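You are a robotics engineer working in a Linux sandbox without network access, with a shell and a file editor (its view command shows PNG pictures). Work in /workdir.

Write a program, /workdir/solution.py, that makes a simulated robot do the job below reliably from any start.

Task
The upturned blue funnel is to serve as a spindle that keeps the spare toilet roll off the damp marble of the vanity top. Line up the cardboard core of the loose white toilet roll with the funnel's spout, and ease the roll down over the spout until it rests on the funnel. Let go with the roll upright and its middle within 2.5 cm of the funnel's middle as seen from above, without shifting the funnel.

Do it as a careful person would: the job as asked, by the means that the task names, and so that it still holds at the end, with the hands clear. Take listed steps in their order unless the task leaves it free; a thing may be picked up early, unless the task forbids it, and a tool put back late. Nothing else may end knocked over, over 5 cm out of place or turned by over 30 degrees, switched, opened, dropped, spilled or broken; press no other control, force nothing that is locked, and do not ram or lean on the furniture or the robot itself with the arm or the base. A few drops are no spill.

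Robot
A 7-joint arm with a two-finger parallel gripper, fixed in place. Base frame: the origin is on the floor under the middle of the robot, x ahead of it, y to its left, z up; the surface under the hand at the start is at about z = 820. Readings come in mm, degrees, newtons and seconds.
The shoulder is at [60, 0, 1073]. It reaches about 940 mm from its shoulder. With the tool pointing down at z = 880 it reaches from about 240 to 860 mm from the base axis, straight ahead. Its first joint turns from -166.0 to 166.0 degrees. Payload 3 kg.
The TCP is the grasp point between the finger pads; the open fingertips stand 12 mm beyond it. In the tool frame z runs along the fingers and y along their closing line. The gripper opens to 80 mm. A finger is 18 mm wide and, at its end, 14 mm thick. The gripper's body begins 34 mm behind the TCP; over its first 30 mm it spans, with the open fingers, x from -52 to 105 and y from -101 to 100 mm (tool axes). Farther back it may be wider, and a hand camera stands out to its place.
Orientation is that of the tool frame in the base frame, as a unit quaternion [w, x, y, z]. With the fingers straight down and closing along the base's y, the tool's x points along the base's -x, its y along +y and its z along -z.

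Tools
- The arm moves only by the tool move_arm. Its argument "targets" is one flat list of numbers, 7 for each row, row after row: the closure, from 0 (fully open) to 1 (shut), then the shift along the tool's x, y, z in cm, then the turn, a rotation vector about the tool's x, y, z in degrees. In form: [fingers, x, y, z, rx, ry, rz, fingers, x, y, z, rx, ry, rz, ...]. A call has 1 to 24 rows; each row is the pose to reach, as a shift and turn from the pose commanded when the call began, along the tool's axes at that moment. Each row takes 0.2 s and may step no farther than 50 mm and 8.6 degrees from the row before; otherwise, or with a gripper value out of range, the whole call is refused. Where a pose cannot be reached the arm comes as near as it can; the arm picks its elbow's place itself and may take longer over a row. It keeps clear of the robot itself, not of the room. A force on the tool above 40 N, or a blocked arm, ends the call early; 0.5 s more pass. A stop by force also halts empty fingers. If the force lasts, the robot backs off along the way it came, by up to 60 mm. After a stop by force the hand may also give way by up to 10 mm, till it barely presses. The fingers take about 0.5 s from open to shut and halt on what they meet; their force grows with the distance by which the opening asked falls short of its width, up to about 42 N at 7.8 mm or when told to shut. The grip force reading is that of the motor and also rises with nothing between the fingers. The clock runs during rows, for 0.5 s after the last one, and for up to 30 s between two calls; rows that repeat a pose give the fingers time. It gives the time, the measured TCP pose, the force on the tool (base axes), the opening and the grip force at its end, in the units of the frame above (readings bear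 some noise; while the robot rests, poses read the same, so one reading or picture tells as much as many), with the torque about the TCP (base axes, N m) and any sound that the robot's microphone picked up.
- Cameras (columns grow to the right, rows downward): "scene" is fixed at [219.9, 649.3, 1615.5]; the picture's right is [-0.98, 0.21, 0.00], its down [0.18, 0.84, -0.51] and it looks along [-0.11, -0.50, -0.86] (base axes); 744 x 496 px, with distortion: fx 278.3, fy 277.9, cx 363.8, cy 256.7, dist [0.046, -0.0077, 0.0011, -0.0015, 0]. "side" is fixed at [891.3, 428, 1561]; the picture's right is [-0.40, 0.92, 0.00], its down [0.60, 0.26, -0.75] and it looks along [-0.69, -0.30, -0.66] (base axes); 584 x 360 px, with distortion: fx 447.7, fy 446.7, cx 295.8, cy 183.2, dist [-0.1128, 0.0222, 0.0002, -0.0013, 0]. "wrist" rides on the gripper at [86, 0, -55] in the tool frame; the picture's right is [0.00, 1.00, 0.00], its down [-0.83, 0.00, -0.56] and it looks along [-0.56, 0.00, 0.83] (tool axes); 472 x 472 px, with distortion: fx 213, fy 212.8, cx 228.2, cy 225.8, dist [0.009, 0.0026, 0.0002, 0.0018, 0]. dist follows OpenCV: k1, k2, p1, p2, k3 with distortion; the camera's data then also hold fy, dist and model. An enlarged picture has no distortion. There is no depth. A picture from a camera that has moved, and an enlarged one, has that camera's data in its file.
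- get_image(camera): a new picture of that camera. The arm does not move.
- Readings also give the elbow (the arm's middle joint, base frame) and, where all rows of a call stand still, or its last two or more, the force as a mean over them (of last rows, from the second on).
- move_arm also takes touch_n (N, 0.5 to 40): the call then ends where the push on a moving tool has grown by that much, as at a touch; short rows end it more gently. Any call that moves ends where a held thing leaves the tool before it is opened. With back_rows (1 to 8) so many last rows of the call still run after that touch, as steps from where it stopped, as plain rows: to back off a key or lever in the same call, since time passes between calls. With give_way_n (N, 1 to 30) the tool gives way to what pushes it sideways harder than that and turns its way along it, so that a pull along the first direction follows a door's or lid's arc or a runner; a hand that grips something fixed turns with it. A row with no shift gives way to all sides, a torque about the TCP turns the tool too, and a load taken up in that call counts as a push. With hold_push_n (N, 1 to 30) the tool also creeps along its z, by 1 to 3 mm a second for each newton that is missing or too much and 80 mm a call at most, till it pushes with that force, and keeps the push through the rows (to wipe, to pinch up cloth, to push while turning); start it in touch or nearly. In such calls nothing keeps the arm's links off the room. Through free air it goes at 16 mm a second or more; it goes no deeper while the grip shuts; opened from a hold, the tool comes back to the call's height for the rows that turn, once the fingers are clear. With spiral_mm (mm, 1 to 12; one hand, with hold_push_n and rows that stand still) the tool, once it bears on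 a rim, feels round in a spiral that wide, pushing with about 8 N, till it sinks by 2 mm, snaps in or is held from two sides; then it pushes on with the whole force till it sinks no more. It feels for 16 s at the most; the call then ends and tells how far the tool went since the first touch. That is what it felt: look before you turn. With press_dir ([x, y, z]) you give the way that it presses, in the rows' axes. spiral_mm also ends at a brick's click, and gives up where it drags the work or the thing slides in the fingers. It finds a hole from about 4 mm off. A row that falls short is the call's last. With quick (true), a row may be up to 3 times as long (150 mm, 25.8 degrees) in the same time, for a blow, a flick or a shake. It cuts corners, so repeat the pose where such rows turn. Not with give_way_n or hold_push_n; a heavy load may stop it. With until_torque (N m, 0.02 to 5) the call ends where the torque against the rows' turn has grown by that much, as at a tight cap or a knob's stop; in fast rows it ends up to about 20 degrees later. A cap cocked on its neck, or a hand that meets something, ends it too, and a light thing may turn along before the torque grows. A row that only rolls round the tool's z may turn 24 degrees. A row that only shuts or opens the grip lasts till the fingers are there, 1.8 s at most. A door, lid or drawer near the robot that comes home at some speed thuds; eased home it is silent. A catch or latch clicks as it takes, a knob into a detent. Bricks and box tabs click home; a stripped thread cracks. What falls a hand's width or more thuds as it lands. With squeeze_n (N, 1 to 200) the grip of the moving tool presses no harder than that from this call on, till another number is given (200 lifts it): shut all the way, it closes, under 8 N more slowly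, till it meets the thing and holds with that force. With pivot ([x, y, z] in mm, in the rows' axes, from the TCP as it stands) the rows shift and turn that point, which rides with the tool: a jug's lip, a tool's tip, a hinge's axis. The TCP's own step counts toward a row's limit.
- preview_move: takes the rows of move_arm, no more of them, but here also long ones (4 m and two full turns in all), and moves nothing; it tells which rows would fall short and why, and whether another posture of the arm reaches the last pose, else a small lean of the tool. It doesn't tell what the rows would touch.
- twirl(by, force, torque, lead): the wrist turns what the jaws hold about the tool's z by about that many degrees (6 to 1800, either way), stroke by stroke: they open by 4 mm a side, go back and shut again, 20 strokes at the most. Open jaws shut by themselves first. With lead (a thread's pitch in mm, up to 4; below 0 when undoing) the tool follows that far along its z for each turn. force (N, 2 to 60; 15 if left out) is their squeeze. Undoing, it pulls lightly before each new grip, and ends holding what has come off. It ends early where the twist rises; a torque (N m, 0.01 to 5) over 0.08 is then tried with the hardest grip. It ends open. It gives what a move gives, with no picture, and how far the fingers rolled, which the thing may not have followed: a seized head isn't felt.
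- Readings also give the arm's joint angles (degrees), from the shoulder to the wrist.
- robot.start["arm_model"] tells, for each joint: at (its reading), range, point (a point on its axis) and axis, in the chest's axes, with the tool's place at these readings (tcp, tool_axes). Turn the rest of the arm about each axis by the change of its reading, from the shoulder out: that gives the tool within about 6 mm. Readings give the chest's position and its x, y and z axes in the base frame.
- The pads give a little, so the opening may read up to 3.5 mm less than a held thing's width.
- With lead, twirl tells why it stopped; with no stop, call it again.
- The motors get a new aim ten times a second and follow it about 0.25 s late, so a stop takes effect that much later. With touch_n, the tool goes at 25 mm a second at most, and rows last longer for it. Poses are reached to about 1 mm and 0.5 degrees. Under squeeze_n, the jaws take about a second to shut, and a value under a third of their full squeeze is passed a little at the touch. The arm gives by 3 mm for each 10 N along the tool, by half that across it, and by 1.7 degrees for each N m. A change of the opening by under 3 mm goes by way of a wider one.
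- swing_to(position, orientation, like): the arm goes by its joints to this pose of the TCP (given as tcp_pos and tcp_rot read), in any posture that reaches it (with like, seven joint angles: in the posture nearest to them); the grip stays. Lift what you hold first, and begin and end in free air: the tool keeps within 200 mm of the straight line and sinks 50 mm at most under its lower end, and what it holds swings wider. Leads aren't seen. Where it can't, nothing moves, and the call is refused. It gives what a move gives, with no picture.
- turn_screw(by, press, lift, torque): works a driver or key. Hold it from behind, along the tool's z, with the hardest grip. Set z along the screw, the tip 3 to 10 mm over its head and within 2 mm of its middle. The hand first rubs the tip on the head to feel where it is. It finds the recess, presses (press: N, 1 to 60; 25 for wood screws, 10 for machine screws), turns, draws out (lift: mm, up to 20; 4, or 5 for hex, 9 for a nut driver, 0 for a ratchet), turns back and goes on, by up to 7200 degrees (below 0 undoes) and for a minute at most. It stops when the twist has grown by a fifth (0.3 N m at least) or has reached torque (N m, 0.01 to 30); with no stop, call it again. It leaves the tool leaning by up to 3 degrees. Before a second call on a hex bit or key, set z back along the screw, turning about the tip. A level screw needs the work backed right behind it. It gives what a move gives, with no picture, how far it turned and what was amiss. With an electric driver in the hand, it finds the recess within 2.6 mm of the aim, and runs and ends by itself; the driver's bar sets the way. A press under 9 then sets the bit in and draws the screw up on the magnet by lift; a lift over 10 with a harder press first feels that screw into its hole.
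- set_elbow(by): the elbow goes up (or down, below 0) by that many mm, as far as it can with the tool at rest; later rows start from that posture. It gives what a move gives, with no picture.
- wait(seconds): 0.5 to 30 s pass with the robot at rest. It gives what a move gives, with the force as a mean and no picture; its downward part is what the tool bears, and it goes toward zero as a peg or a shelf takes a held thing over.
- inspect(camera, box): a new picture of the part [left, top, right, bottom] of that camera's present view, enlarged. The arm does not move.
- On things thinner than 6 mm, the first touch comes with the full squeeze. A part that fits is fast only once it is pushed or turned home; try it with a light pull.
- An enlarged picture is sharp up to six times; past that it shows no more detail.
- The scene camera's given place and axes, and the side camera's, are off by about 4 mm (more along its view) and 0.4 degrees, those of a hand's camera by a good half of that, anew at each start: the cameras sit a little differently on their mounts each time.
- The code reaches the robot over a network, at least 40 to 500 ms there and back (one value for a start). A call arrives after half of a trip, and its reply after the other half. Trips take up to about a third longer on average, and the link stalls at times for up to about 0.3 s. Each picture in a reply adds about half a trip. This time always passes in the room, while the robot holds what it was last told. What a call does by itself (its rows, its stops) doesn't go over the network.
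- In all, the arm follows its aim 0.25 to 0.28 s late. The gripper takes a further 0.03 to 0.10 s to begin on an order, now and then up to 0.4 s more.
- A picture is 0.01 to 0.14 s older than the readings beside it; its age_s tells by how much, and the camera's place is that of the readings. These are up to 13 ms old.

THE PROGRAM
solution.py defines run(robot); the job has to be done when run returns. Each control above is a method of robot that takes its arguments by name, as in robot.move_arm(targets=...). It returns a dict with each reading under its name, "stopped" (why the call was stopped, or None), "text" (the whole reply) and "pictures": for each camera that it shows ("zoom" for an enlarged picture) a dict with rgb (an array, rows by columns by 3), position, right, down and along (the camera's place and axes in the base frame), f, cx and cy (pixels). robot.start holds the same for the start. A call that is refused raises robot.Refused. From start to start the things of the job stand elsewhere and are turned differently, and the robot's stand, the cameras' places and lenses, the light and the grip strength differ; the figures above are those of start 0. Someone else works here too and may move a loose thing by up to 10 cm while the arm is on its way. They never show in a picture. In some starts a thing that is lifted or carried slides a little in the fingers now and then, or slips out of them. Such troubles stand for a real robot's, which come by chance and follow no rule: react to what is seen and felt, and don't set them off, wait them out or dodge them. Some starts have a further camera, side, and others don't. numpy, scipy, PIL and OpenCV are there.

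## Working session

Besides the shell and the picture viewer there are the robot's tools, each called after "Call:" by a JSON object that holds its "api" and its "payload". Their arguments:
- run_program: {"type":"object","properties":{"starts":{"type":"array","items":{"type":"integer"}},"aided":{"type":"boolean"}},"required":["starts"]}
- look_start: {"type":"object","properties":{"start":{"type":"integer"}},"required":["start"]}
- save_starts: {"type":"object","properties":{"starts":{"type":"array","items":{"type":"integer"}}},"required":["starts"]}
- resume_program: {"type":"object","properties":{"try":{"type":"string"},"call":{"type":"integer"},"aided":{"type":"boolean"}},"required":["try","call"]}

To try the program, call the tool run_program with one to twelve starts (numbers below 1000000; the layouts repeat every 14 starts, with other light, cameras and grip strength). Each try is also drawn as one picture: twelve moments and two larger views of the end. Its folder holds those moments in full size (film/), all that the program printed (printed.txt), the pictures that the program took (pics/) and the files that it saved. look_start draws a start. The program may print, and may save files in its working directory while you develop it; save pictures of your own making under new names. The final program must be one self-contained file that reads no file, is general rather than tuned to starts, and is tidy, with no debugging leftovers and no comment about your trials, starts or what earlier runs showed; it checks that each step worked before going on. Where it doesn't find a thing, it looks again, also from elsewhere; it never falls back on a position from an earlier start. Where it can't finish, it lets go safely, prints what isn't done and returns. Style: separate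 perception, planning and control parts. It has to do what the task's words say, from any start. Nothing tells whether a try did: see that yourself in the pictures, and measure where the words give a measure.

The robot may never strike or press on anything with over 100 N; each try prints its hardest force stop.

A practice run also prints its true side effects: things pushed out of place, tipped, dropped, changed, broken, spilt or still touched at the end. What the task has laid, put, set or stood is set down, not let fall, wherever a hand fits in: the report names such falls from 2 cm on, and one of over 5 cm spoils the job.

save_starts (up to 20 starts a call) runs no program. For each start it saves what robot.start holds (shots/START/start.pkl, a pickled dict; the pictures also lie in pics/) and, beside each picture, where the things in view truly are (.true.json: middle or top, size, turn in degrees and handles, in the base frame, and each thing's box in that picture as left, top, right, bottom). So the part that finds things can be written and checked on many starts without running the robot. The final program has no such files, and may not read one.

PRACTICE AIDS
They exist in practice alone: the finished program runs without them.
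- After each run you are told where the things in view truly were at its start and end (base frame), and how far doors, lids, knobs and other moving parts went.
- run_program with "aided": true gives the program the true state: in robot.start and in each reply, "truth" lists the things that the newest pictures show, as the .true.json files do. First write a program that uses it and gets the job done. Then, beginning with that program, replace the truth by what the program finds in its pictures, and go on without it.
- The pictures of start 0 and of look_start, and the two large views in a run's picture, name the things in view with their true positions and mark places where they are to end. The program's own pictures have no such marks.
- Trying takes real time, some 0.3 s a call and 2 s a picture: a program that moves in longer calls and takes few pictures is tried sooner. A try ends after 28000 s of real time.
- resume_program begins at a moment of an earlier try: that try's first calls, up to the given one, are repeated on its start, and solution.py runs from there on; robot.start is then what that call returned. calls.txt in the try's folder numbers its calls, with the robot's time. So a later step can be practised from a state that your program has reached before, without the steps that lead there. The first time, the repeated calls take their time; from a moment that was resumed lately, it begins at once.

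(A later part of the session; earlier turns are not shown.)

Call:
{"api": "run_program", "payload": {"starts": [0], "aided": true}}

```text
start 0: the program ran to its end; ended at 9 s after 20 calls; force stops 0; side effects: none; picture: runs/002_start0/film.png
truly, at the start (base frame, mm): toilet roll middle [365.0, 348.0, 869.0], turned -118.0 degrees; funnel middle [516.0, 163.0, 882.0], turned 111.0 degrees
truly, at the end (base frame, mm): toilet roll middle [365.0, 348.0, 869.0], turned -118.0 degrees; funnel middle [575.0, 238.0, 882.0], turned 111.0 degrees; middle vanity drawer middle [417.0, 360.0, 733.0], slid to 0.0 (shut 0.0, open 300.0); soap box middle [470.0, 606.0, 837.0], turned -90.0 degrees
truly, parts that move: middle vanity drawer slides from 0 (shut) to 300 (open) mm: 0 at the start, 0 to 0 on the way, 0 at the end; right vanity drawer slides from 0 (shut) to 300 (open) mm: 0 at the start, 0 to 0 on the way, 0 at the end
.001, 0.0, 1.0, -0.001] None [-2.1, -0.9, 0.2] 79.9 []
time: 1.6
tcp_pos: [555.3, 163.3, 1079.7]
tcp_rot: [-0.001, 0.0, 1.0, -0.001]
force: [-2.1, -0.9, 0.2]
ft_torque: [0.03, -0.01, -0.06]
width: 79.9
gripper_force: 0.0
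joint angles: [11.2, -4.8, 7.0, 122.8, 0.6, 62.1, 17.8]
elbow: [109.5, 22.7, 1395.3]
joints allow a turn about the tool's z of: [100.0, -220.0]
chest position: [0.2, 0.2, 1072.9]
chest axes: [[1.0, 0.0, 0.0], [0.0, 1.0, 0.0], [0.0, 0.0, 1.0]]
2.85 times; it has an f, cx and cy of its own
{'position': array([ 469.2,  162.6, 1134.1]), 'right': array([-0.0028,  1.    ,  0.    ]), 'down': array([0.8257, 0.0024, 0.5642]), 'along': array([ 0.5642,  0.0017, -0.8257]), 'f': 606.5, 'cx': 236.9, 'cy': 504.2, 'age_s': 0.04, 'rgb': (472, 472, 3)}
go [ 436.  163. 1020.] -> [434.0, 163.6, 1019.3] [0.002, 0.001, 1.0, 0.0] None [-0.2, 0.3, 0.1] 79.9 []
2.81 times; it has an f, cx and cy of its own
{'position': array([ 347.9,  163.2, 1073.4]), 'right': array([-1.7e-03,  1.0e+00,  9.0e-04]), 'down': array([0.8243, 0.001 , 0.5661]), 'along': array([ 0.5661,  0.0018, -0.8243]), 'f': 599.1, 'cx': 238.3, 'cy': 165.3, 'age_s': 0.035, 'rgb': (472, 472, 3)}
go [366. 163. 980.] -> [367.3, 162.7, 980.9] [0.001, 0.0, 1.0, 0.0] None [0.4, 0.2, -0.2] 79.9 []
3.11 times; it has an f, cx and cy of its own
{'position': array([ 281.4,  162. , 1035. ]), 'right': array([-2.2e-03,  1.0e+00,  5.0e-04]), 'down': array([0.8249, 0.0016, 0.5652]), 'along': array([ 0.5652,  0.0017, -0.8249]), 'f': 662.4, 'cx': 237.0, 'cy': -33.9, 'age_s': 0.027, 'rgb': (472, 472, 3)}
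go [ 366.  163. 1050.] -> [364.6, 162.0, 1051.1] [-0.001, 0.0, 1.0, 0.002] None [0.1, 0.5, -0.4] 79.9 []
go [ 451.  348. 1050.] -> [454.5, 348.5, 1049.2] [-0.004, 0.0, 1.0, 0.0] None [0.3, -0.3, 0.1] 79.9 []
2.29 times; it has an f, cx and cy of its own
{'position': array([ 368.8,  347.2, 1103.9]), 'right': array([-0.0024,  1.    ,  0.002 ]), 'down': array([8.284e-01, 8.000e-04, 5.602e-01]), 'along': array([ 0.5602,  0.003 , -0.8284]), 'f': 486.9, 'cx': 235.9, 'cy': 545.5, 'age_s': 0.044, 'rgb': (472, 472, 3)}
go [ 365.  348. 1000.] -> [364.0, 346.2, 998.3] [0.003, 0.001, 1.0, 0.002] None [0.9, 0.4, -0.5] 79.9 []
1.98 times; it has an f, cx and cy of its own
{'position': array([ 277.8,  345.7, 1052.4]), 'right': array([-0.001 ,  1.    ,  0.0029]), 'down': array([ 8.230e-01, -8.000e-04,  5.681e-01]), 'along': array([ 0.5681,  0.003 , -0.823 ]), 'f': 421.6, 'cx': 232.2, 'cy': 248.3, 'age_s': 0.039, 'rgb': (472, 472, 3)}
```

```bash
cd /workdir; ls -R runs/002_start0; cat runs/002_start0/calls.txt; head -c 1500 runs/002_start0/printed.txt
```

```text
runs/002_start0:
calls.txt
film
film.png
log.pkl
pics
printed.txt
solution.py

runs/002_start0/film:
00_0s.png
01_0s.png
02_0s.png
03_5s.png
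04_5s.png
05_5s.png
06_5s.png
07_5s.png
08_5s.png
09_9s.png
10_9s.png
11_9s.png

runs/002_start0/pics:
000_scene.json
000_scene.png
000_side.json
000_side.png
000_wrist.json
000_wrist.png
002_wrist.json
002_wrist.png
003_zoom.json
003_zoom.png
005_wrist.json
005_wrist.png
006_zoom.json
006_zoom.png
008_wrist.json
008_wrist.png
009_zoom.json
009_zoom.png
013_wrist.json
013_wrist.png
014_zoom.json
014_zoom.png
016_wrist.json
016_wrist.png
017_zoom.json
017_zoom.png
018_zoom.json
018_zoom.png
019_zoom.json
019_zoom.png
020_zoom.json
020_zoom.png
021_zoom.json
021_zoom.png
1 1.6 s move_arm
2 1.6 s get_image
3 1.7 s inspect
4 3.1 s move_arm
5 3.1 s get_image
6 3.2 s inspect
7 4.2 s move_arm
8 4.3 s get_image
9 4.4 s inspect
10 5.4 s move_arm
11 7.2 s move_arm
12 7.2 s get_image
13 7.3 s inspect
14 8.5 s move_arm
15 8.5 s get_image
16 8.6 s inspect
17 8.7 s inspect
18 8.8 s inspect
19 8.9 s inspect
20 9.0 s inspect
[{'name': 'toilet roll', 'centre': [365.0, 348.0, 869.0], 'size': [112.0, 112.0, 98.0], 'yaw': -118.0, 'tilt': 0, 'foot_top_z': [820.0, 918.0]}, {'name': 'funnel', 'centre': [516.0, 163.0, 882.0], 'size': [135.0, 115.0, 125.0], 'yaw': 111.0, 'tilt': 0, 'foot_top_z': [820.0, 945.0]}]
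go [ 556.  163. 1080.] -> [555.3, 163.3, 1079.7] [-0.001, 0.0, 1.0, -0.001] None [-2.1, -0.9, 0.2] 79.9 []
time: 1.6
tcp_pos: [555.3, 163.3, 1079.7]
tcp_rot: [-0.001, 0.0, 1.0, -0.001]
force: [-2.1, -0.9, 0.2]
ft_torque: [0.03, -0.01, -0.06]
width: 79.9
gripper_force: 0.0
joint angles: [11.2, -4.8, 7.0, 122.8, 0.6, 62.1, 17.8]
elbow: [109.5, 22.7, 1395.3]
joints allow a turn about the tool's z of: [100.0, -220.0]
chest position: [0.2, 0.2, 1072.9]
chest axes: [[1.0, 0.0, 0.0], [0.0, 1.0, 0.0], [0.0, 0.0, 1.0]]
2.85 times; it has an f, cx and cy of its own
{'position': array([ 469.2,  162.6, 1134.1]), 'right': array([-0.0028,  1.    ,  0.    ]), 'down': array([0.8257, 0.0024, 0.5642]), 'along': array([ 0.5642,  0.0017, -0.8257]), 'f': 606.5, 'cx': 236.9, 'cy': 504.2, 'age_s': 0.04, 'rgb': (472, 472, 3)}
go [ 436.  163. 1020.] -> [434.0, 163.6, 1019.3] [0.002, 0.001, 1.0, 0.0] None [-0.2, 0.3, 0.1] 79.9 []
2.81 times; it has an f, cx and cy of its own
{'position': array([ 347.9,  163.2, 1073.4]), 'right': array([-1.7e-03,  1.0e+00,  9.0e-04]), 'down': array([0.8243, 0.001 , 0.5661]), 'along': array([ 0.5661,  0.0018, -0.8243]), 'f': 599.1, 'cx': 238.3, 'cy': 165.3, 'age_s': 0.035, 'rgb': (472, 472, 
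```

View /workdir/runs/002_start0/film.png

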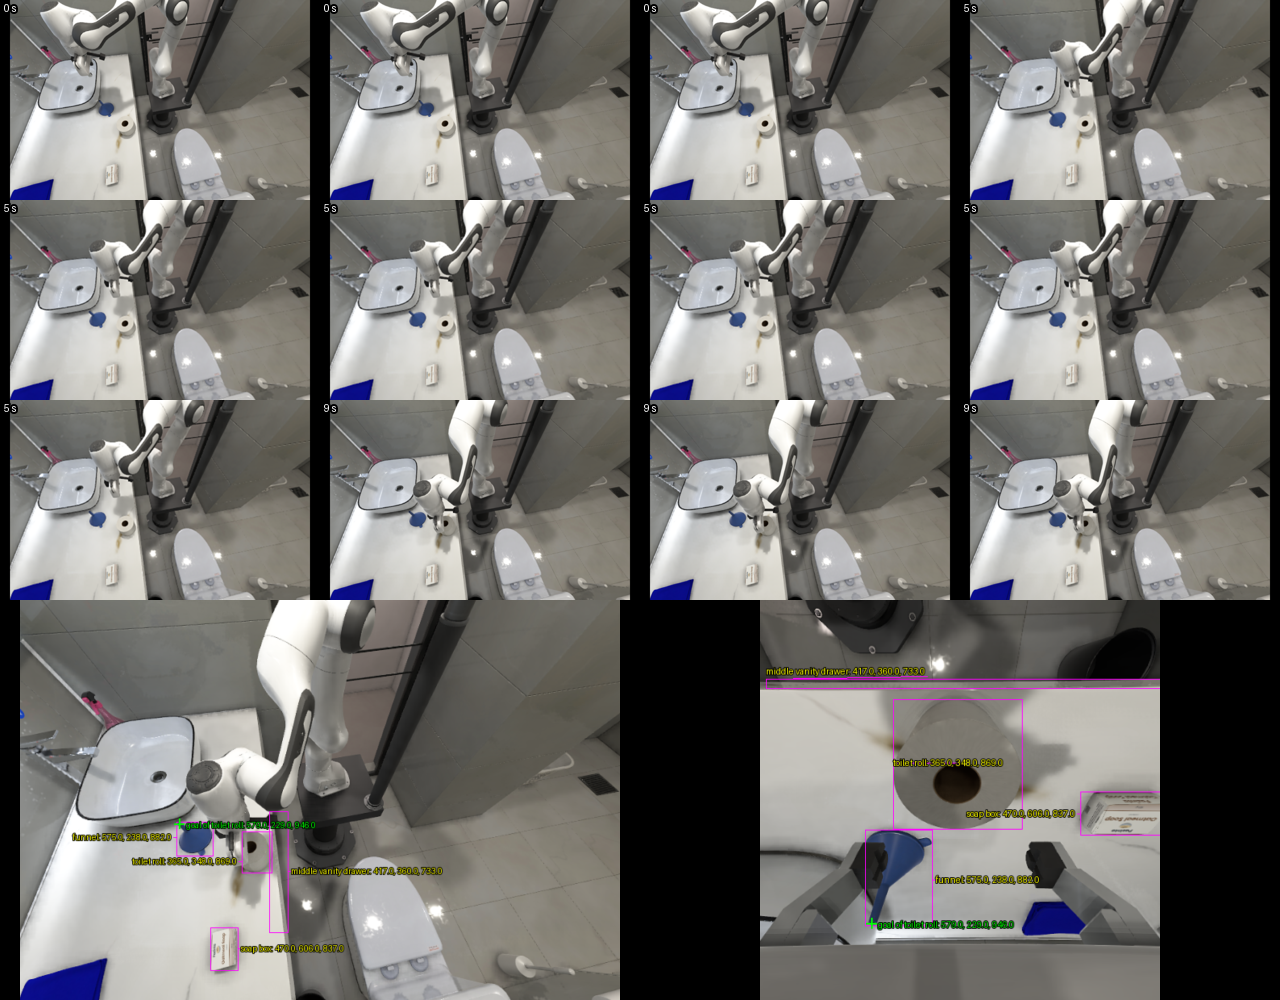

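```bash
cd /workdir; cat > dev/mont.py <<'E'
import sys,cv2,numpy as np,glob,os
def mont(files,out,cols=4,w=472,h=472):
    ims=[]
    for f in files:
        im=cv2.imread(f) if isinstance(f,str) else f
        s=min(w/im.shape[1],h/im.shape[0]); im=cv2.resize(im,None,fx=s,fy=s,interpolation=cv2.INTER_AREA if s<1 else cv2.INTER_CUBIC)
        c=np.zeros((h,w,3),np.uint8); c[:im.shape[0],:im.shape[1]]=im[:h,:w]
        if isinstance(f,str): cv2.putText(c,os.path.basename(f)[:-4],(5,18),0,0.55,(0,0,255),2)
        ims.append(c)
    while len(ims)%cols: ims.append(np.zeros((h,w,3),np.uint8))
    cv2.imwrite(out,np.vstack([np.hstack(ims[i:i+cols]) for i in range(0,len(ims),cols)]))
if __name__=='__main__':
    mont(sys.argv[3:],sys.argv[1],int(sys.argv[2]))
E
python3 dev/mont.py dev/m.png 4 runs/002_start0/pics/00[2-9]*.png runs/002_start0/pics/0[12]*.png
```

```text
(no output)
```

View /workdir/dev/m.png

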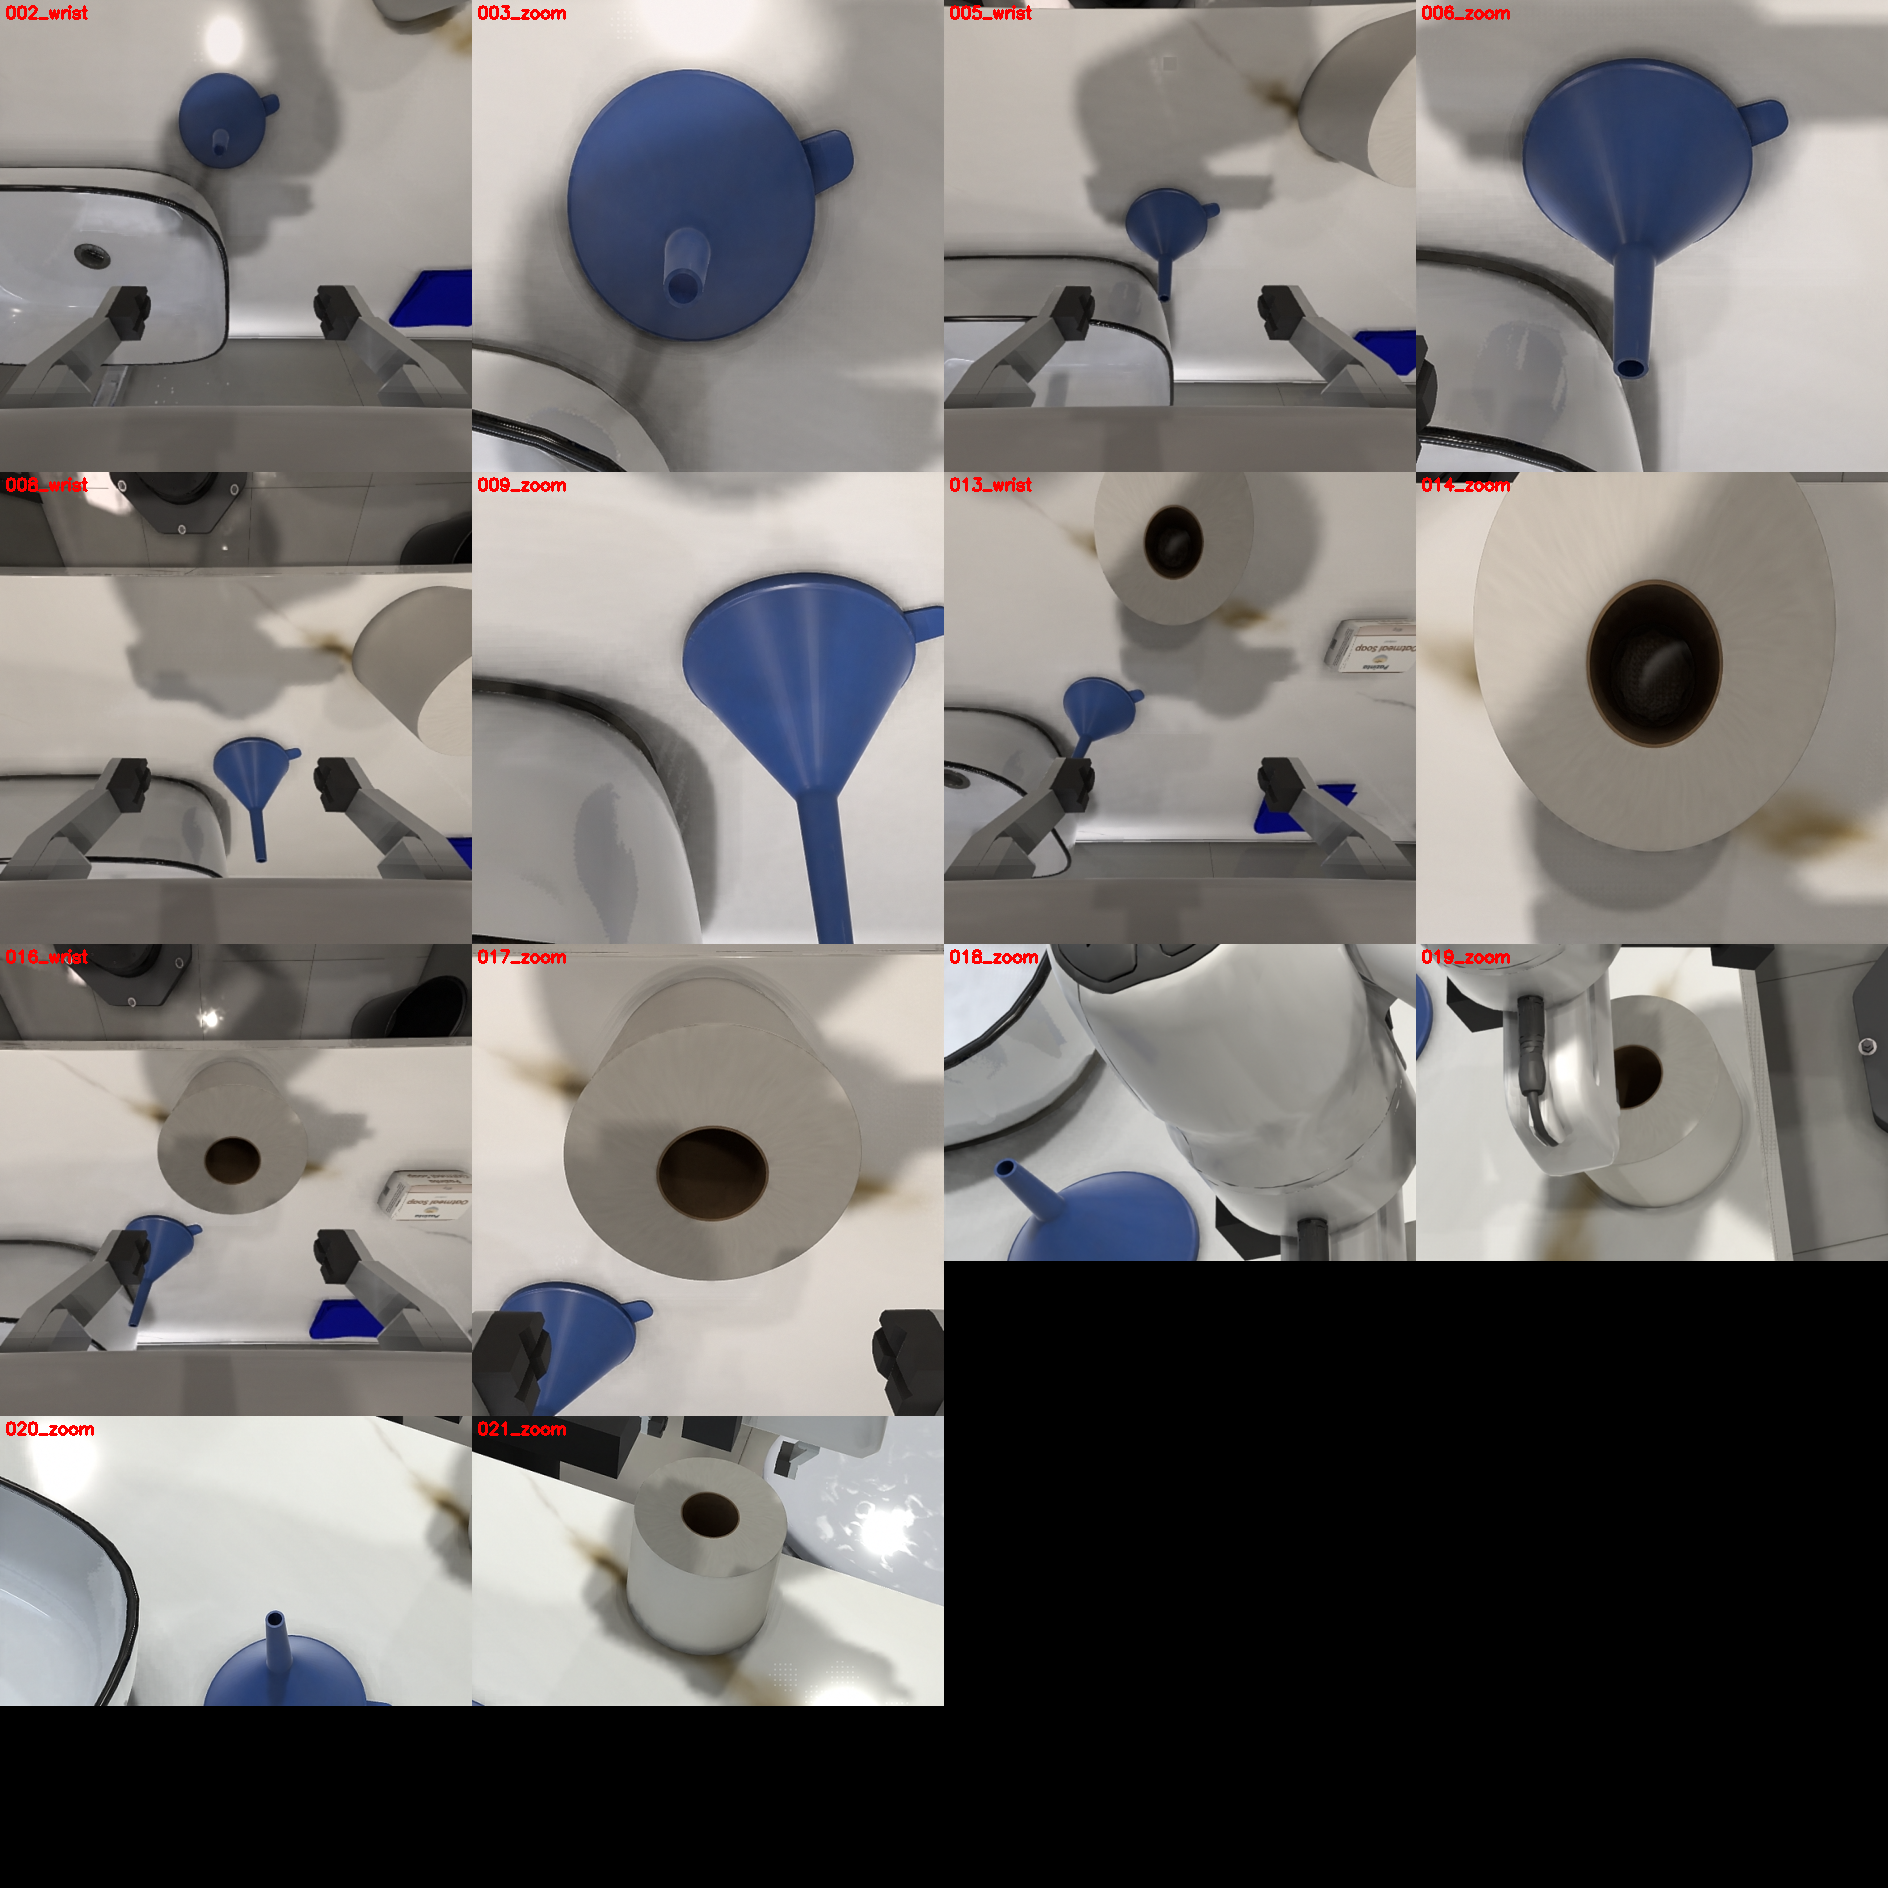

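```bash
cd /workdir; cat > dev/meas.py <<'E'
import pickle,numpy as np,cv2
from scipy.optimize import least_squares
log=pickle.load(open('runs/002_start0/log.pkl','rb'))
def proj(c,P):
    d=np.array(P)-c['position']; z=d@c['along']
    return np.stack([c['cx']+c['f']*(d@c['right'])/z,c['cy']+c['f']*(d@c['down'])/z],-1)
def back(c,uv,z):
    d=np.outer((uv[:,0]-c['cx'])/c['f'],c['right'])+np.outer((uv[:,1]-c['cy'])/c['f'],c['down'])+c['along']
    return c['position']+d*((z-c['position'][2])/d[:,2])[:,None]
def circ(P):
    A=np.c_[2*P[:,:2],np.ones(len(P))]; s=np.linalg.lstsq(A,(P[:,:2]**2).sum(1),rcond=None)[0]
    return s[:2],np.sqrt(s[2]+s[0]**2+s[1]**2)
for i in (3,4):
    c=log[i][1]['pictures']['zoom']; g=c['rgb'].astype(float).mean(2)
    for th in (40,60,90,110):
        m=(g<th).astype(np.uint8); n,l,st,ce=cv2.connectedComponentsWithStats(m)
        k=l[int(proj(c,[365,348,918])[1])+30,int(proj(c,[365,348,918])[0])-30]
        cs=max(cv2.findContours((l==k).astype(np.uint8),cv2.RETR_EXTERNAL,cv2.CHAIN_APPROX_NONE)[0],key=len)[:,0].astype(float)
        print(i,th,circ(back(c,cs,918)))
# funnel
def cont(c):
    r=c['rgb'].astype(float); m=((r[...,2]-r[...,0])/(r.sum(2)+1)>0.1).astype(np.uint8)
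    cs=max(cv2.findContours(m,cv2.RETR_EXTERNAL,cv2.CHAIN_APPROX_NONE)[0],key=len)[:,0].astype(float)
    return cs[(cs.min(1)>1)&(cs.max(1)<470)]
def sd(c,uv,xy,prof):
    out=[]
    for (r0,z0),(r1,z1) in zip(prof[:-1],prof[1:]):
        for t in np.linspace(0,1,30):
            r=r0+(r1-r0)*t; z=z0+(z1-z0)*t
            out.append(np.linalg.norm(back(c,uv,820+z)[:,:2]-xy,axis=1)-r)
    return np.min(out,0)
cams=[log[i][1]['pictures']['zoom'] for i in (0,1,2)]; cs=[cont(c) for c in cams]
def res(p):
    prof=[(p[0],0),(p[0],p[1]),(p[2],p[3]),(p[4],p[5])]
    return np.concatenate([sd(c,u,xy,prof) for c,u,xy in zip(cams,cs,(p[6:8],p[6:8],p[8:10]))])
s=least_squares(res,[57.5,3,9,68,6,125,520,154,579,229],loss='cauchy',f_scale=.5)
print(s.x.round(2),np.median(abs(s.fun)))
E
python3 dev/meas.py
```

```text
3 40 (array([364.01568845, 348.26288639]), np.float64(19.913692635344535))
3 60 (array([364.05664081, 348.2831647 ]), np.float64(20.05550740292475))
3 90 (array([364.12471198, 348.33585776]), np.float64(21.004522477675412))
3 110 (array([364.06511282, 348.26572201]), np.float64(21.16108889233635))
4 40 (array([420.68087024, 349.81855365]), np.float64(127.9068279826881))
4 60 (array([363.35225603, 348.7285624 ]), np.float64(20.29331875051168))
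4 90 (array([363.38286898, 349.05414831]), np.float64(21.071904839443544))
4 110 (array([364.82534115, 342.22656853]), np.float64(24.338000807730207))
[ 57.15   5.55   7.9   71.54   5.71 124.19 519.69 154.78 560.63 207.21] 0.3155303740794295
```

```bash
cd /workdir; cat > dev/explore2.py <<'E'
import numpy as np, pickle
from scipy.spatial.transform import Rotation as Rot
def rot_of(r):
    w,x,y,z=r['tcp_rot']; return Rot.from_quat([x,y,z,w])
DOWN=Rot.from_quat([0,1,0,0])
class Arm:
    def __init__(s,robot):
        s.robot=robot; s.r=robot.start; s.c=0.; s.p=np.array(s.r['tcp_pos']); s.R=rot_of(s.r)
    def go(s,p,R,c=None,step=40,hold=0,**kw):
        if c is not None: s.c=c
        p0=s.p; R0=s.R
        d=R0.inv().apply(np.array(p)-p0); v=(R0.inv()*R).as_rotvec(degrees=True)
        n=int(max(1,np.ceil(np.linalg.norm(d)/step),np.ceil(np.linalg.norm(v)/7.5)))
        rows=[]
        for i in list(range(1,n+1))+[n]*hold: rows+= [s.c,*(d*i/n/10),*(v*i/n)]
        s.r=s.robot.move_arm(targets=[float(x) for x in rows],**kw)
        s.p=np.array(p,float); s.R=R
        if s.r['stopped']: s.p=np.array(s.r['tcp_pos']); s.R=rot_of(s.r)
        print('go',np.round(p,1),'->',s.r['time'],s.r['tcp_pos'],s.r['tcp_rot'],s.r['stopped'],s.r['force'],s.r['ft_torque'],s.r['width'],s.r['gripper_force'])
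        return s.r
def run(robot):
    a=Arm(robot); log=[]
    def truth():
        r=robot.get_image(camera='wrist'); log.append(r)
        t={x['name']:x for x in r['truth']}
        for n in ('toilet roll','funnel'):
            if n in t: print('    ',n,t[n]['centre'],t[n]['yaw'],t[n]['tilt'],t[n].get('foot_top_z')); T[n]=t[n]
    T={x['name']:x for x in robot.start['truth']}
    def fun():
        f=T['funnel']; y=np.radians(f['yaw']); return np.array(f['centre'][:2])-10*np.array([np.cos(y),np.sin(y)])
    def rol(): return np.array(T['toilet roll']['centre'][:2])
    for far in (300,600):
        pv=robot.preview_move(targets=[0,-far/10,0,0,0,0,0]); print(pv)
    a.go([*rol(),1050],DOWN); truth(); robot.wait(seconds=2); truth()
    off=np.array([0,37.])
    a.go([*(rol()+off),950],DOWN,c=0.3,hold=1); truth()
    a.go([*(rol()+off),906],DOWN,step=10,touch_n=5); truth()
    print(a.r['text'])
    a.go(a.p,DOWN,c=1,hold=3,squeeze_n=30); truth(); print(a.r['text'])
    a.go(a.p+[0,0,15],DOWN,step=5,hold=3); truth(); print(a.r['text'])
    robot.inspect(camera='wrist',box=[0,100,300,400]); robot.inspect(camera='wrist',box=[50,0,250,200])
    a.go(a.p+[0,0,125],DOWN,step=20,hold=3); truth()
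    a.go([*(fun()+off+[0,120]),a.p[2]],DOWN,step=20,hold=3); truth()
    a.go([*(fun()+off),a.p[2]],DOWN,step=20,hold=3); truth()
    a.go([*(fun()+off),1000],DOWN,step=5,touch_n=3); truth()
    a.go([*(fun()+off),970],DOWN,step=5,touch_n=3); truth()
    robot.inspect(camera='wrist',box=[50,0,250,200])
    a.go([*(fun()+off),950],DOWN,step=1,touch_n=2); print(a.r['text']); truth()
    print(robot.wait(seconds=1)['text'])
    a.go(a.p,DOWN,c=0.37,hold=4); truth()
    a.go(a.p+[0,0,60],DOWN,step=8); truth()
    a.go(a.p+[0,0,60],DOWN,c=0); truth()
    for cam in ('scene','side'): log.append(robot.get_image(camera=cam))
    pickle.dump(log,open('log.pkl','wb'))
E
cp dev/explore2.py solution.py
```

```text
(no output)
```

Call:
{"api": "run_program", "payload": {"starts": [0], "aided": true}}

```text
start 0: the program ran to its end; ended at 35 s after 38 calls; force stops 0; side effects: none; picture: runs/003_start0/film.png
truly, at the start (base frame, mm): toilet roll middle [365.0, 348.0, 869.0], turned -118.0 degrees; funnel middle [516.0, 163.0, 882.0], turned 111.0 degrees
truly, at the end (base frame, mm): toilet roll middle [519.0, 152.0, 926.0], turned -120.0 degrees; funnel middle [515.0, 168.0, 882.0], turned 112.0 degrees; middle vanity drawer middle [417.0, 360.0, 733.0], slid to 0.0 (shut 0.0, open 300.0)
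truly, parts that move: middle vanity drawer slides from 0 (shut) to 300 (open) mm: 0 at the start, 0 to 0 on the way, 0 at the end; right vanity drawer slides from 0 (shut) to 300 (open) mm: 0 at the start, 0 to 0 on the way, 0 at the end
0, 0.001] None [0.4, -1.3, -0.7] [0.06, 0.06, -0.03] 30.7 23.1
     toilet roll [519.0, 152.0, 962.0] -119.0 0 [913.0, 1012.0]
     funnel [516.0, 163.0, 882.0] 111.0 0 [820.0, 945.0]
go [519.6 190.7 970. ] -> 25.9 [518.7, 190.4, 969.7] [0.0, 0.0, 1.0, 0.001] None [-0.1, -0.6, -1.3] [0.0, -0.03, 0.03] 30.7 23.0
     toilet roll [518.0, 153.0, 933.0] -119.0 0 [884.0, 982.0]
     funnel [515.0, 166.0, 882.0] 112.0 0 [820.0, 945.0]
go [518.7 193.7 950. ] -> 27.8 [519.2, 191.3, 966.9] [0.0, 0.0, 1.0, 0.0] stopped in row 6: the force on the tool changed by as much as was asked; the commanded pose now lies on the row's line, as far along as the tool got [-0.5, -0.1, 0.5] [-0.02, 0.0, -0.02] 30.4 22.5
time: 27.8
tcp_pos: [519.2, 191.3, 966.9]
tcp_rot: [0.0, 0.0, 1.0, 0.0]
force: [-0.5, -0.1, 0.5]
ft_torque: [-0.02, 0.0, -0.02]
width: 30.4
gripper_force: 22.5
joint angles: [7.7, -0.3, 14.9, 135.6, 0.1, 44.6, 22.5]
elbow: [136.6, 33.6, 1388.1]
joints allow a turn about the tool's z of: [90.0, -230.0]
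chest position: [0.2, 0.2, 1072.9]
chest axes: [[1.0, 0.0, 0.0], [0.0, 1.0, 0.0], [0.0, 0.0, 1.0]]
stopped in row 6: the force on the tool changed by as much as was asked; the commanded pose now lies on the row's line, as far along as the tool got
     toilet roll [519.0, 154.0, 930.0] -119.0 0 [881.0, 979.0]
     funnel [515.0, 169.0, 882.0] 112.0 0 [820.0, 945.0]
time: 29.4
tcp_pos: [518.9, 190.9, 967.2]
tcp_rot: [0.0, 0.0, 1.0, 0.001]
force: [-0.5, -0.1, -0.4]
mean force: [0.14, 0.25, 0.1]
ft_torque: [0.03, -0.04, -0.02]
width: 30.6
gripper_force: 21.9
joint angles: [7.6, -0.4, 14.9, 135.7, 0.2, 44.6, 22.4]
elbow: [134.4, 32.7, 1390.5]
chest position: [0.2, 0.2, 1072.9]
chest axes: [[1.0, 0.0, 0.0], [0.0, 1.0, 0.0], [0.0, 0.0, 1.0]]
go [519.2 191.3 966.9] -> 31.2 [518.9, 190.9, 967.2] [0.0, 0.0, 1.0, 0.001] None [0.1, 0.4, 0.7] [-0.01, 0.0, -0.02] 50.3 0.1
     toilet roll [519.0, 152.0, 926.0] -120.0 7 [868.0, 983.0]
     funnel [515.0, 168.0, 882.0] 112.0 0 [820.0, 945.0]
go [ 519.2  191.3 1026.9] -> 33.5 [519.4, 190.6, 1026.9] [0.0, 0.0, 1.0, 0.001] None [-0.1, 0.6, 0.9] [0.03, -0.01, 0.02] 50.3 0.0
     toilet roll [519.0, 152.0, 926.0] -120.0 6 [868.0, 983.0]
     funnel [515.0, 168.0, 882.0] 112.0 0 [820.0, 945.0]
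go [ 519.2  191.3 1086.9] -> 34.5 [517.3, 191.1, 1085.8] [0.0, 0.0, 1.0, 0.001] None [0.9, 0.1, -1.4] [0.01, 0.0, -0.01] 79.9 0.1
     toilet roll [519.0, 152.0, 926.0] -120.0 6 [868.0, 983.0]
     funnel [515.0, 168.0, 882.0] 112.0 0 [820.0, 945.0]
```

```bash
cd /workdir; cat runs/003_start0/printed.txt | cut -c1-330 | head -90; python3 dev/mont.py dev/m.png 4 $(ls runs/003_start0/pics/*.png | tail -n +5)
```

```text
{'stopped': None, 'text': 'every row is in reach', 'every row is in reach': '', 'truth': [{'name': 'toilet roll', 'centre': [365.0, 348.0, 869.0], 'size': [112.0, 112.0, 98.0], 'yaw': -118.0, 'tilt': 0, 'foot_top_z': [820.0, 918.0]}, {'name': 'funnel', 'centre': [516.0, 163.0, 882.0], 'size': [135.0, 115.0, 125.0], 'yaw': 111.0,
{'stopped': None, 'text': 'would fall short: row 1 (row 1: the arm is stretched; short by 282.0 mm and 0.0 degrees; no clear posture reaches the last pose from here)', 'would fall short': 'row 1 (row 1: the arm is stretched; short by 282.0 mm and 0.0 degrees; no clear posture reaches the last pose from here)', 'truth': [{'name':
go [ 365.  348. 1050.] -> 2.5 [364.2, 346.8, 1050.6] [0.0, 0.0, 1.0, -0.001] None [-2.1, -0.9, 0.4] [0.03, -0.01, -0.06] 79.9 0.0
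     toilet roll [365.0, 348.0, 869.0] -118.0 0 [820.0, 918.0]
     funnel [516.0, 163.0, 882.0] 111.0 0 [820.0, 945.0]
     toilet roll [365.0, 348.0, 869.0] -118.0 0 [820.0, 918.0]
     funnel [516.0, 163.0, 882.0] 111.0 0 [820.0, 945.0]
go [365. 385. 950.] -> 6.5 [364.3, 384.2, 950.0] [0.0, 0.0, 1.0, -0.001] None [0.3, -0.8, -0.2] [-0.01, 0.02, 0.01] 56.1 0.0
     toilet roll [365.0, 348.0, 869.0] -118.0 0 [820.0, 918.0]
     funnel [516.0, 163.0, 882.0] 111.0 0 [820.0, 945.0]
go [365. 385. 906.] -> 9.0 [364.3, 384.9, 905.5] [0.0, 0.0, 1.0, 0.0] None [-0.1, 0.1, -0.3] [0.03, -0.04, 0.04] 56.1 0.0
     toilet roll [365.0, 348.0, 869.0] -118.0 0 [820.0, 918.0]
     funnel [516.0, 163.0, 882.0] 111.0 0 [820.0, 945.0]
time: 9.0
tcp_pos: [364.3, 384.9, 905.5]
tcp_rot: [0.0, 0.0, 1.0, 0.0]
force: [-0.1, 0.1, -0.3]
ft_torque: [0.03, -0.04, 0.04]
width: 56.1
gripper_force: 0.0
joint angles: [21.3, 6.8, 29.9, 138.9, -5.8, 35.3, 55.8]
elbow: [147.3, 76.5, 1378.8]
joints allow a turn about the tool's z of: [60.0, -300.0]
chest position: [0.2, 0.2, 1072.9]
chest axes: [[1.0, 0.0, 0.0], [0.0, 1.0, 0.0], [0.0, 0.0, 1.0]]
go [365. 385. 906.] -> 11.2 [364.3, 384.2, 905.8] [0.0, 0.0, 1.0, 0.0] None [0.0, 0.8, -0.6] [-0.03, 0.02, 0.03] 30.7 23.7
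     toilet roll [364.0, 346.0, 869.0] -119.0 0 [820.0, 918.0]
     funnel [516.0, 163.0, 882.0] 111.0 0 [820.0, 945.0]
time: 11.2
tcp_pos: [364.3, 384.2, 905.8]
tcp_rot: [0.0, 0.0, 1.0, 0.0]
force: [0.0, 0.8, -0.6]
mean force: [-0.12, -0.01, 0.17]
ft_torque: [-0.03, 0.02, 0.03]
width: 30.7
gripper_force: 23.7
joint angles: [21.3, 6.6, 29.9, 139.1, -5.7, 35.3, 55.7]
elbow: [145.8, 75.7, 1380.0]
joints allow a turn about the tool's z of: [60.0, -300.0]
chest position: [0.2, 0.2, 1072.9]
chest axes: [[1.0, 0.0, 0.0], [0.0, 1.0, 0.0], [0.0, 0.0, 1.0]]
go [365. 385. 921.] -> 13.1 [364.2, 385.2, 921.1] [0.0, 0.0, 1.0, 0.001] None [0.3, -0.4, -1.2] [0.02, -0.04, -0.03] 30.7 23.6
     toilet roll [364.0, 347.0, 884.0] -119.0 0 [835.0, 934.0]
     funnel [516.0, 163.0, 882.0] 111.0 0 [820.0, 945.0]
time: 13.1
tcp_pos: [364.2, 385.2, 921.1]
tcp_rot: [0.0, 0.0, 1.0, 0.001]
force: [0.3, -0.4, -1.2]
mean force: [0.21, -0.01, -0.93]
ft_torque: [0.02, -0.04, -0.03]
width: 30.7
gripper_force: 23.6
joint angles: [21.1, 4.4, 30.4, 138.7, -3.6, 37.4, 54.2]
elbow: [135.1, 71.3, 1380.6]
joints allow a turn about the tool's z of: [60.0, -300.0]
chest position: [0.2, 0.2, 1072.9]
chest axes: [[1.0, 0.0, 0.0], [0.0, 1.0, 0.0], [0.0, 0.0, 1.0]]
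go [ 365.  385. 1046.] -> 15.9 [364.9, 384.7, 1046.1] [0.0, 0.0, 1.0, 0.001] None [-0.3, -0.1, -0.8] [0.03, 0.01, 0.03] 30.7 23.2
     toilet roll [365.0, 347.0, 1009.0] -119.0 0 [960.0, 1058.0]
     funnel [516.0, 163.0, 882.0] 111.0 0 [820.0, 945.0]
go [ 519.6  310.7 1046. ] -> 18.9 [519.2, 310.8, 1045.8] [0.0, 0.0, 1.0, 0.001] None [-0.6, -0.2, -0.8] [0.04, 0.0, 0.0] 30.7 22.4
     toilet roll [519.0, 273.0, 1009.0] -119.0 0 [960.0, 1058.0]
     funnel [516.0, 163.0, 882.0] 111.0 0 [820.0, 945.0]
go [ 519.6  190.7 1046. ] -> 21.4 [518.8, 191.4, 1045.7] [0.0, 0.0, 1.0, 0.001] None [0.0, -0.6, -0.4] [0.07, 0.01, -0.04] 30.7 22.7
     toilet roll [518.0, 154.0, 1009.0] -119.0 0 [960.0, 1058.0]
     funnel [516.0, 163.0, 882.0] 111.0 0 [820.0, 945.0]
go [ 519.6  190.7 1000. ] -> 24.1 [519.0, 190.0, 999.4] [-0.001, 0.0, 1.0, 0.001] None [0.4, -1.3, -0.7] [0.06, 0.06, -0.03] 30.7 23.1
     toilet roll [519.0, 152.0, 962.0] -119.0 0 [913.0, 1012.0]
     funnel [516.0, 163.0, 882.0] 111.0 0 [820.0, 945.0]
go [519.6 190.7 970. ] -> 25.9 [518.7, 190.4, 969.7] [0.0, 0.0, 1.0, 0.001] None [-0.1, -0.6, -1.3] [0.0, -0.03, 0.03] 30.7 23.0
     toilet roll [518.0, 153.0, 933.0] -119.0 0 [884.0, 982.0]
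     funnel [515.0, 166.0, 882.0] 112.0 0 [820.0, 945.0]
go [518.7 193.7 950. ] -> 27.8 [519.2, 191.3, 966.9] [0.0, 0.0, 1.0, 0.0] stopped in row 6: the force on the tool changed by as much as was asked; the commanded pose now lies on the row's line, as far along as the tool got [-0.5, -0.1, 0.5] [-0.02, 0.0, -0.02] 30.4 22.5
time: 27.8
tcp_pos: [519.2, 191.3, 966.9]
tcp_rot: [0.0, 0.0, 1.0, 0.0]
force: [-0.5, -0.1, 0.5]
ft_torque: [-0.02, 0.0, -0.02]
width: 30.4
gripper_force: 22.5
joint angles: [7.7, -0.3, 14.9, 135.6, 0.1, 44.6, 22.5]
elbow: [136.6, 33.6, 1388.1]
joints allow a turn about the tool's z of: [90.0, -230.0]
chest position: [0.2, 0.2, 1072.9]
chest axes: [[1.0, 0.0, 0.0], [0.0, 1.0, 0.0], [0.0, 0.0, 1.0]]
stopped in row 6: the force on the tool changed by as much as was asked; the commanded pose now lies on the row's line, as far along as the tool got
     toilet roll [519.0, 154.0, 930.0] -119.0 0 [881.0, 979.0]
     funnel [515.0, 169.0, 882.0] 112.0 0 [820.0, 945.0]
time: 29.4
tcp_pos: [518.9, 190.9, 967.2]
```

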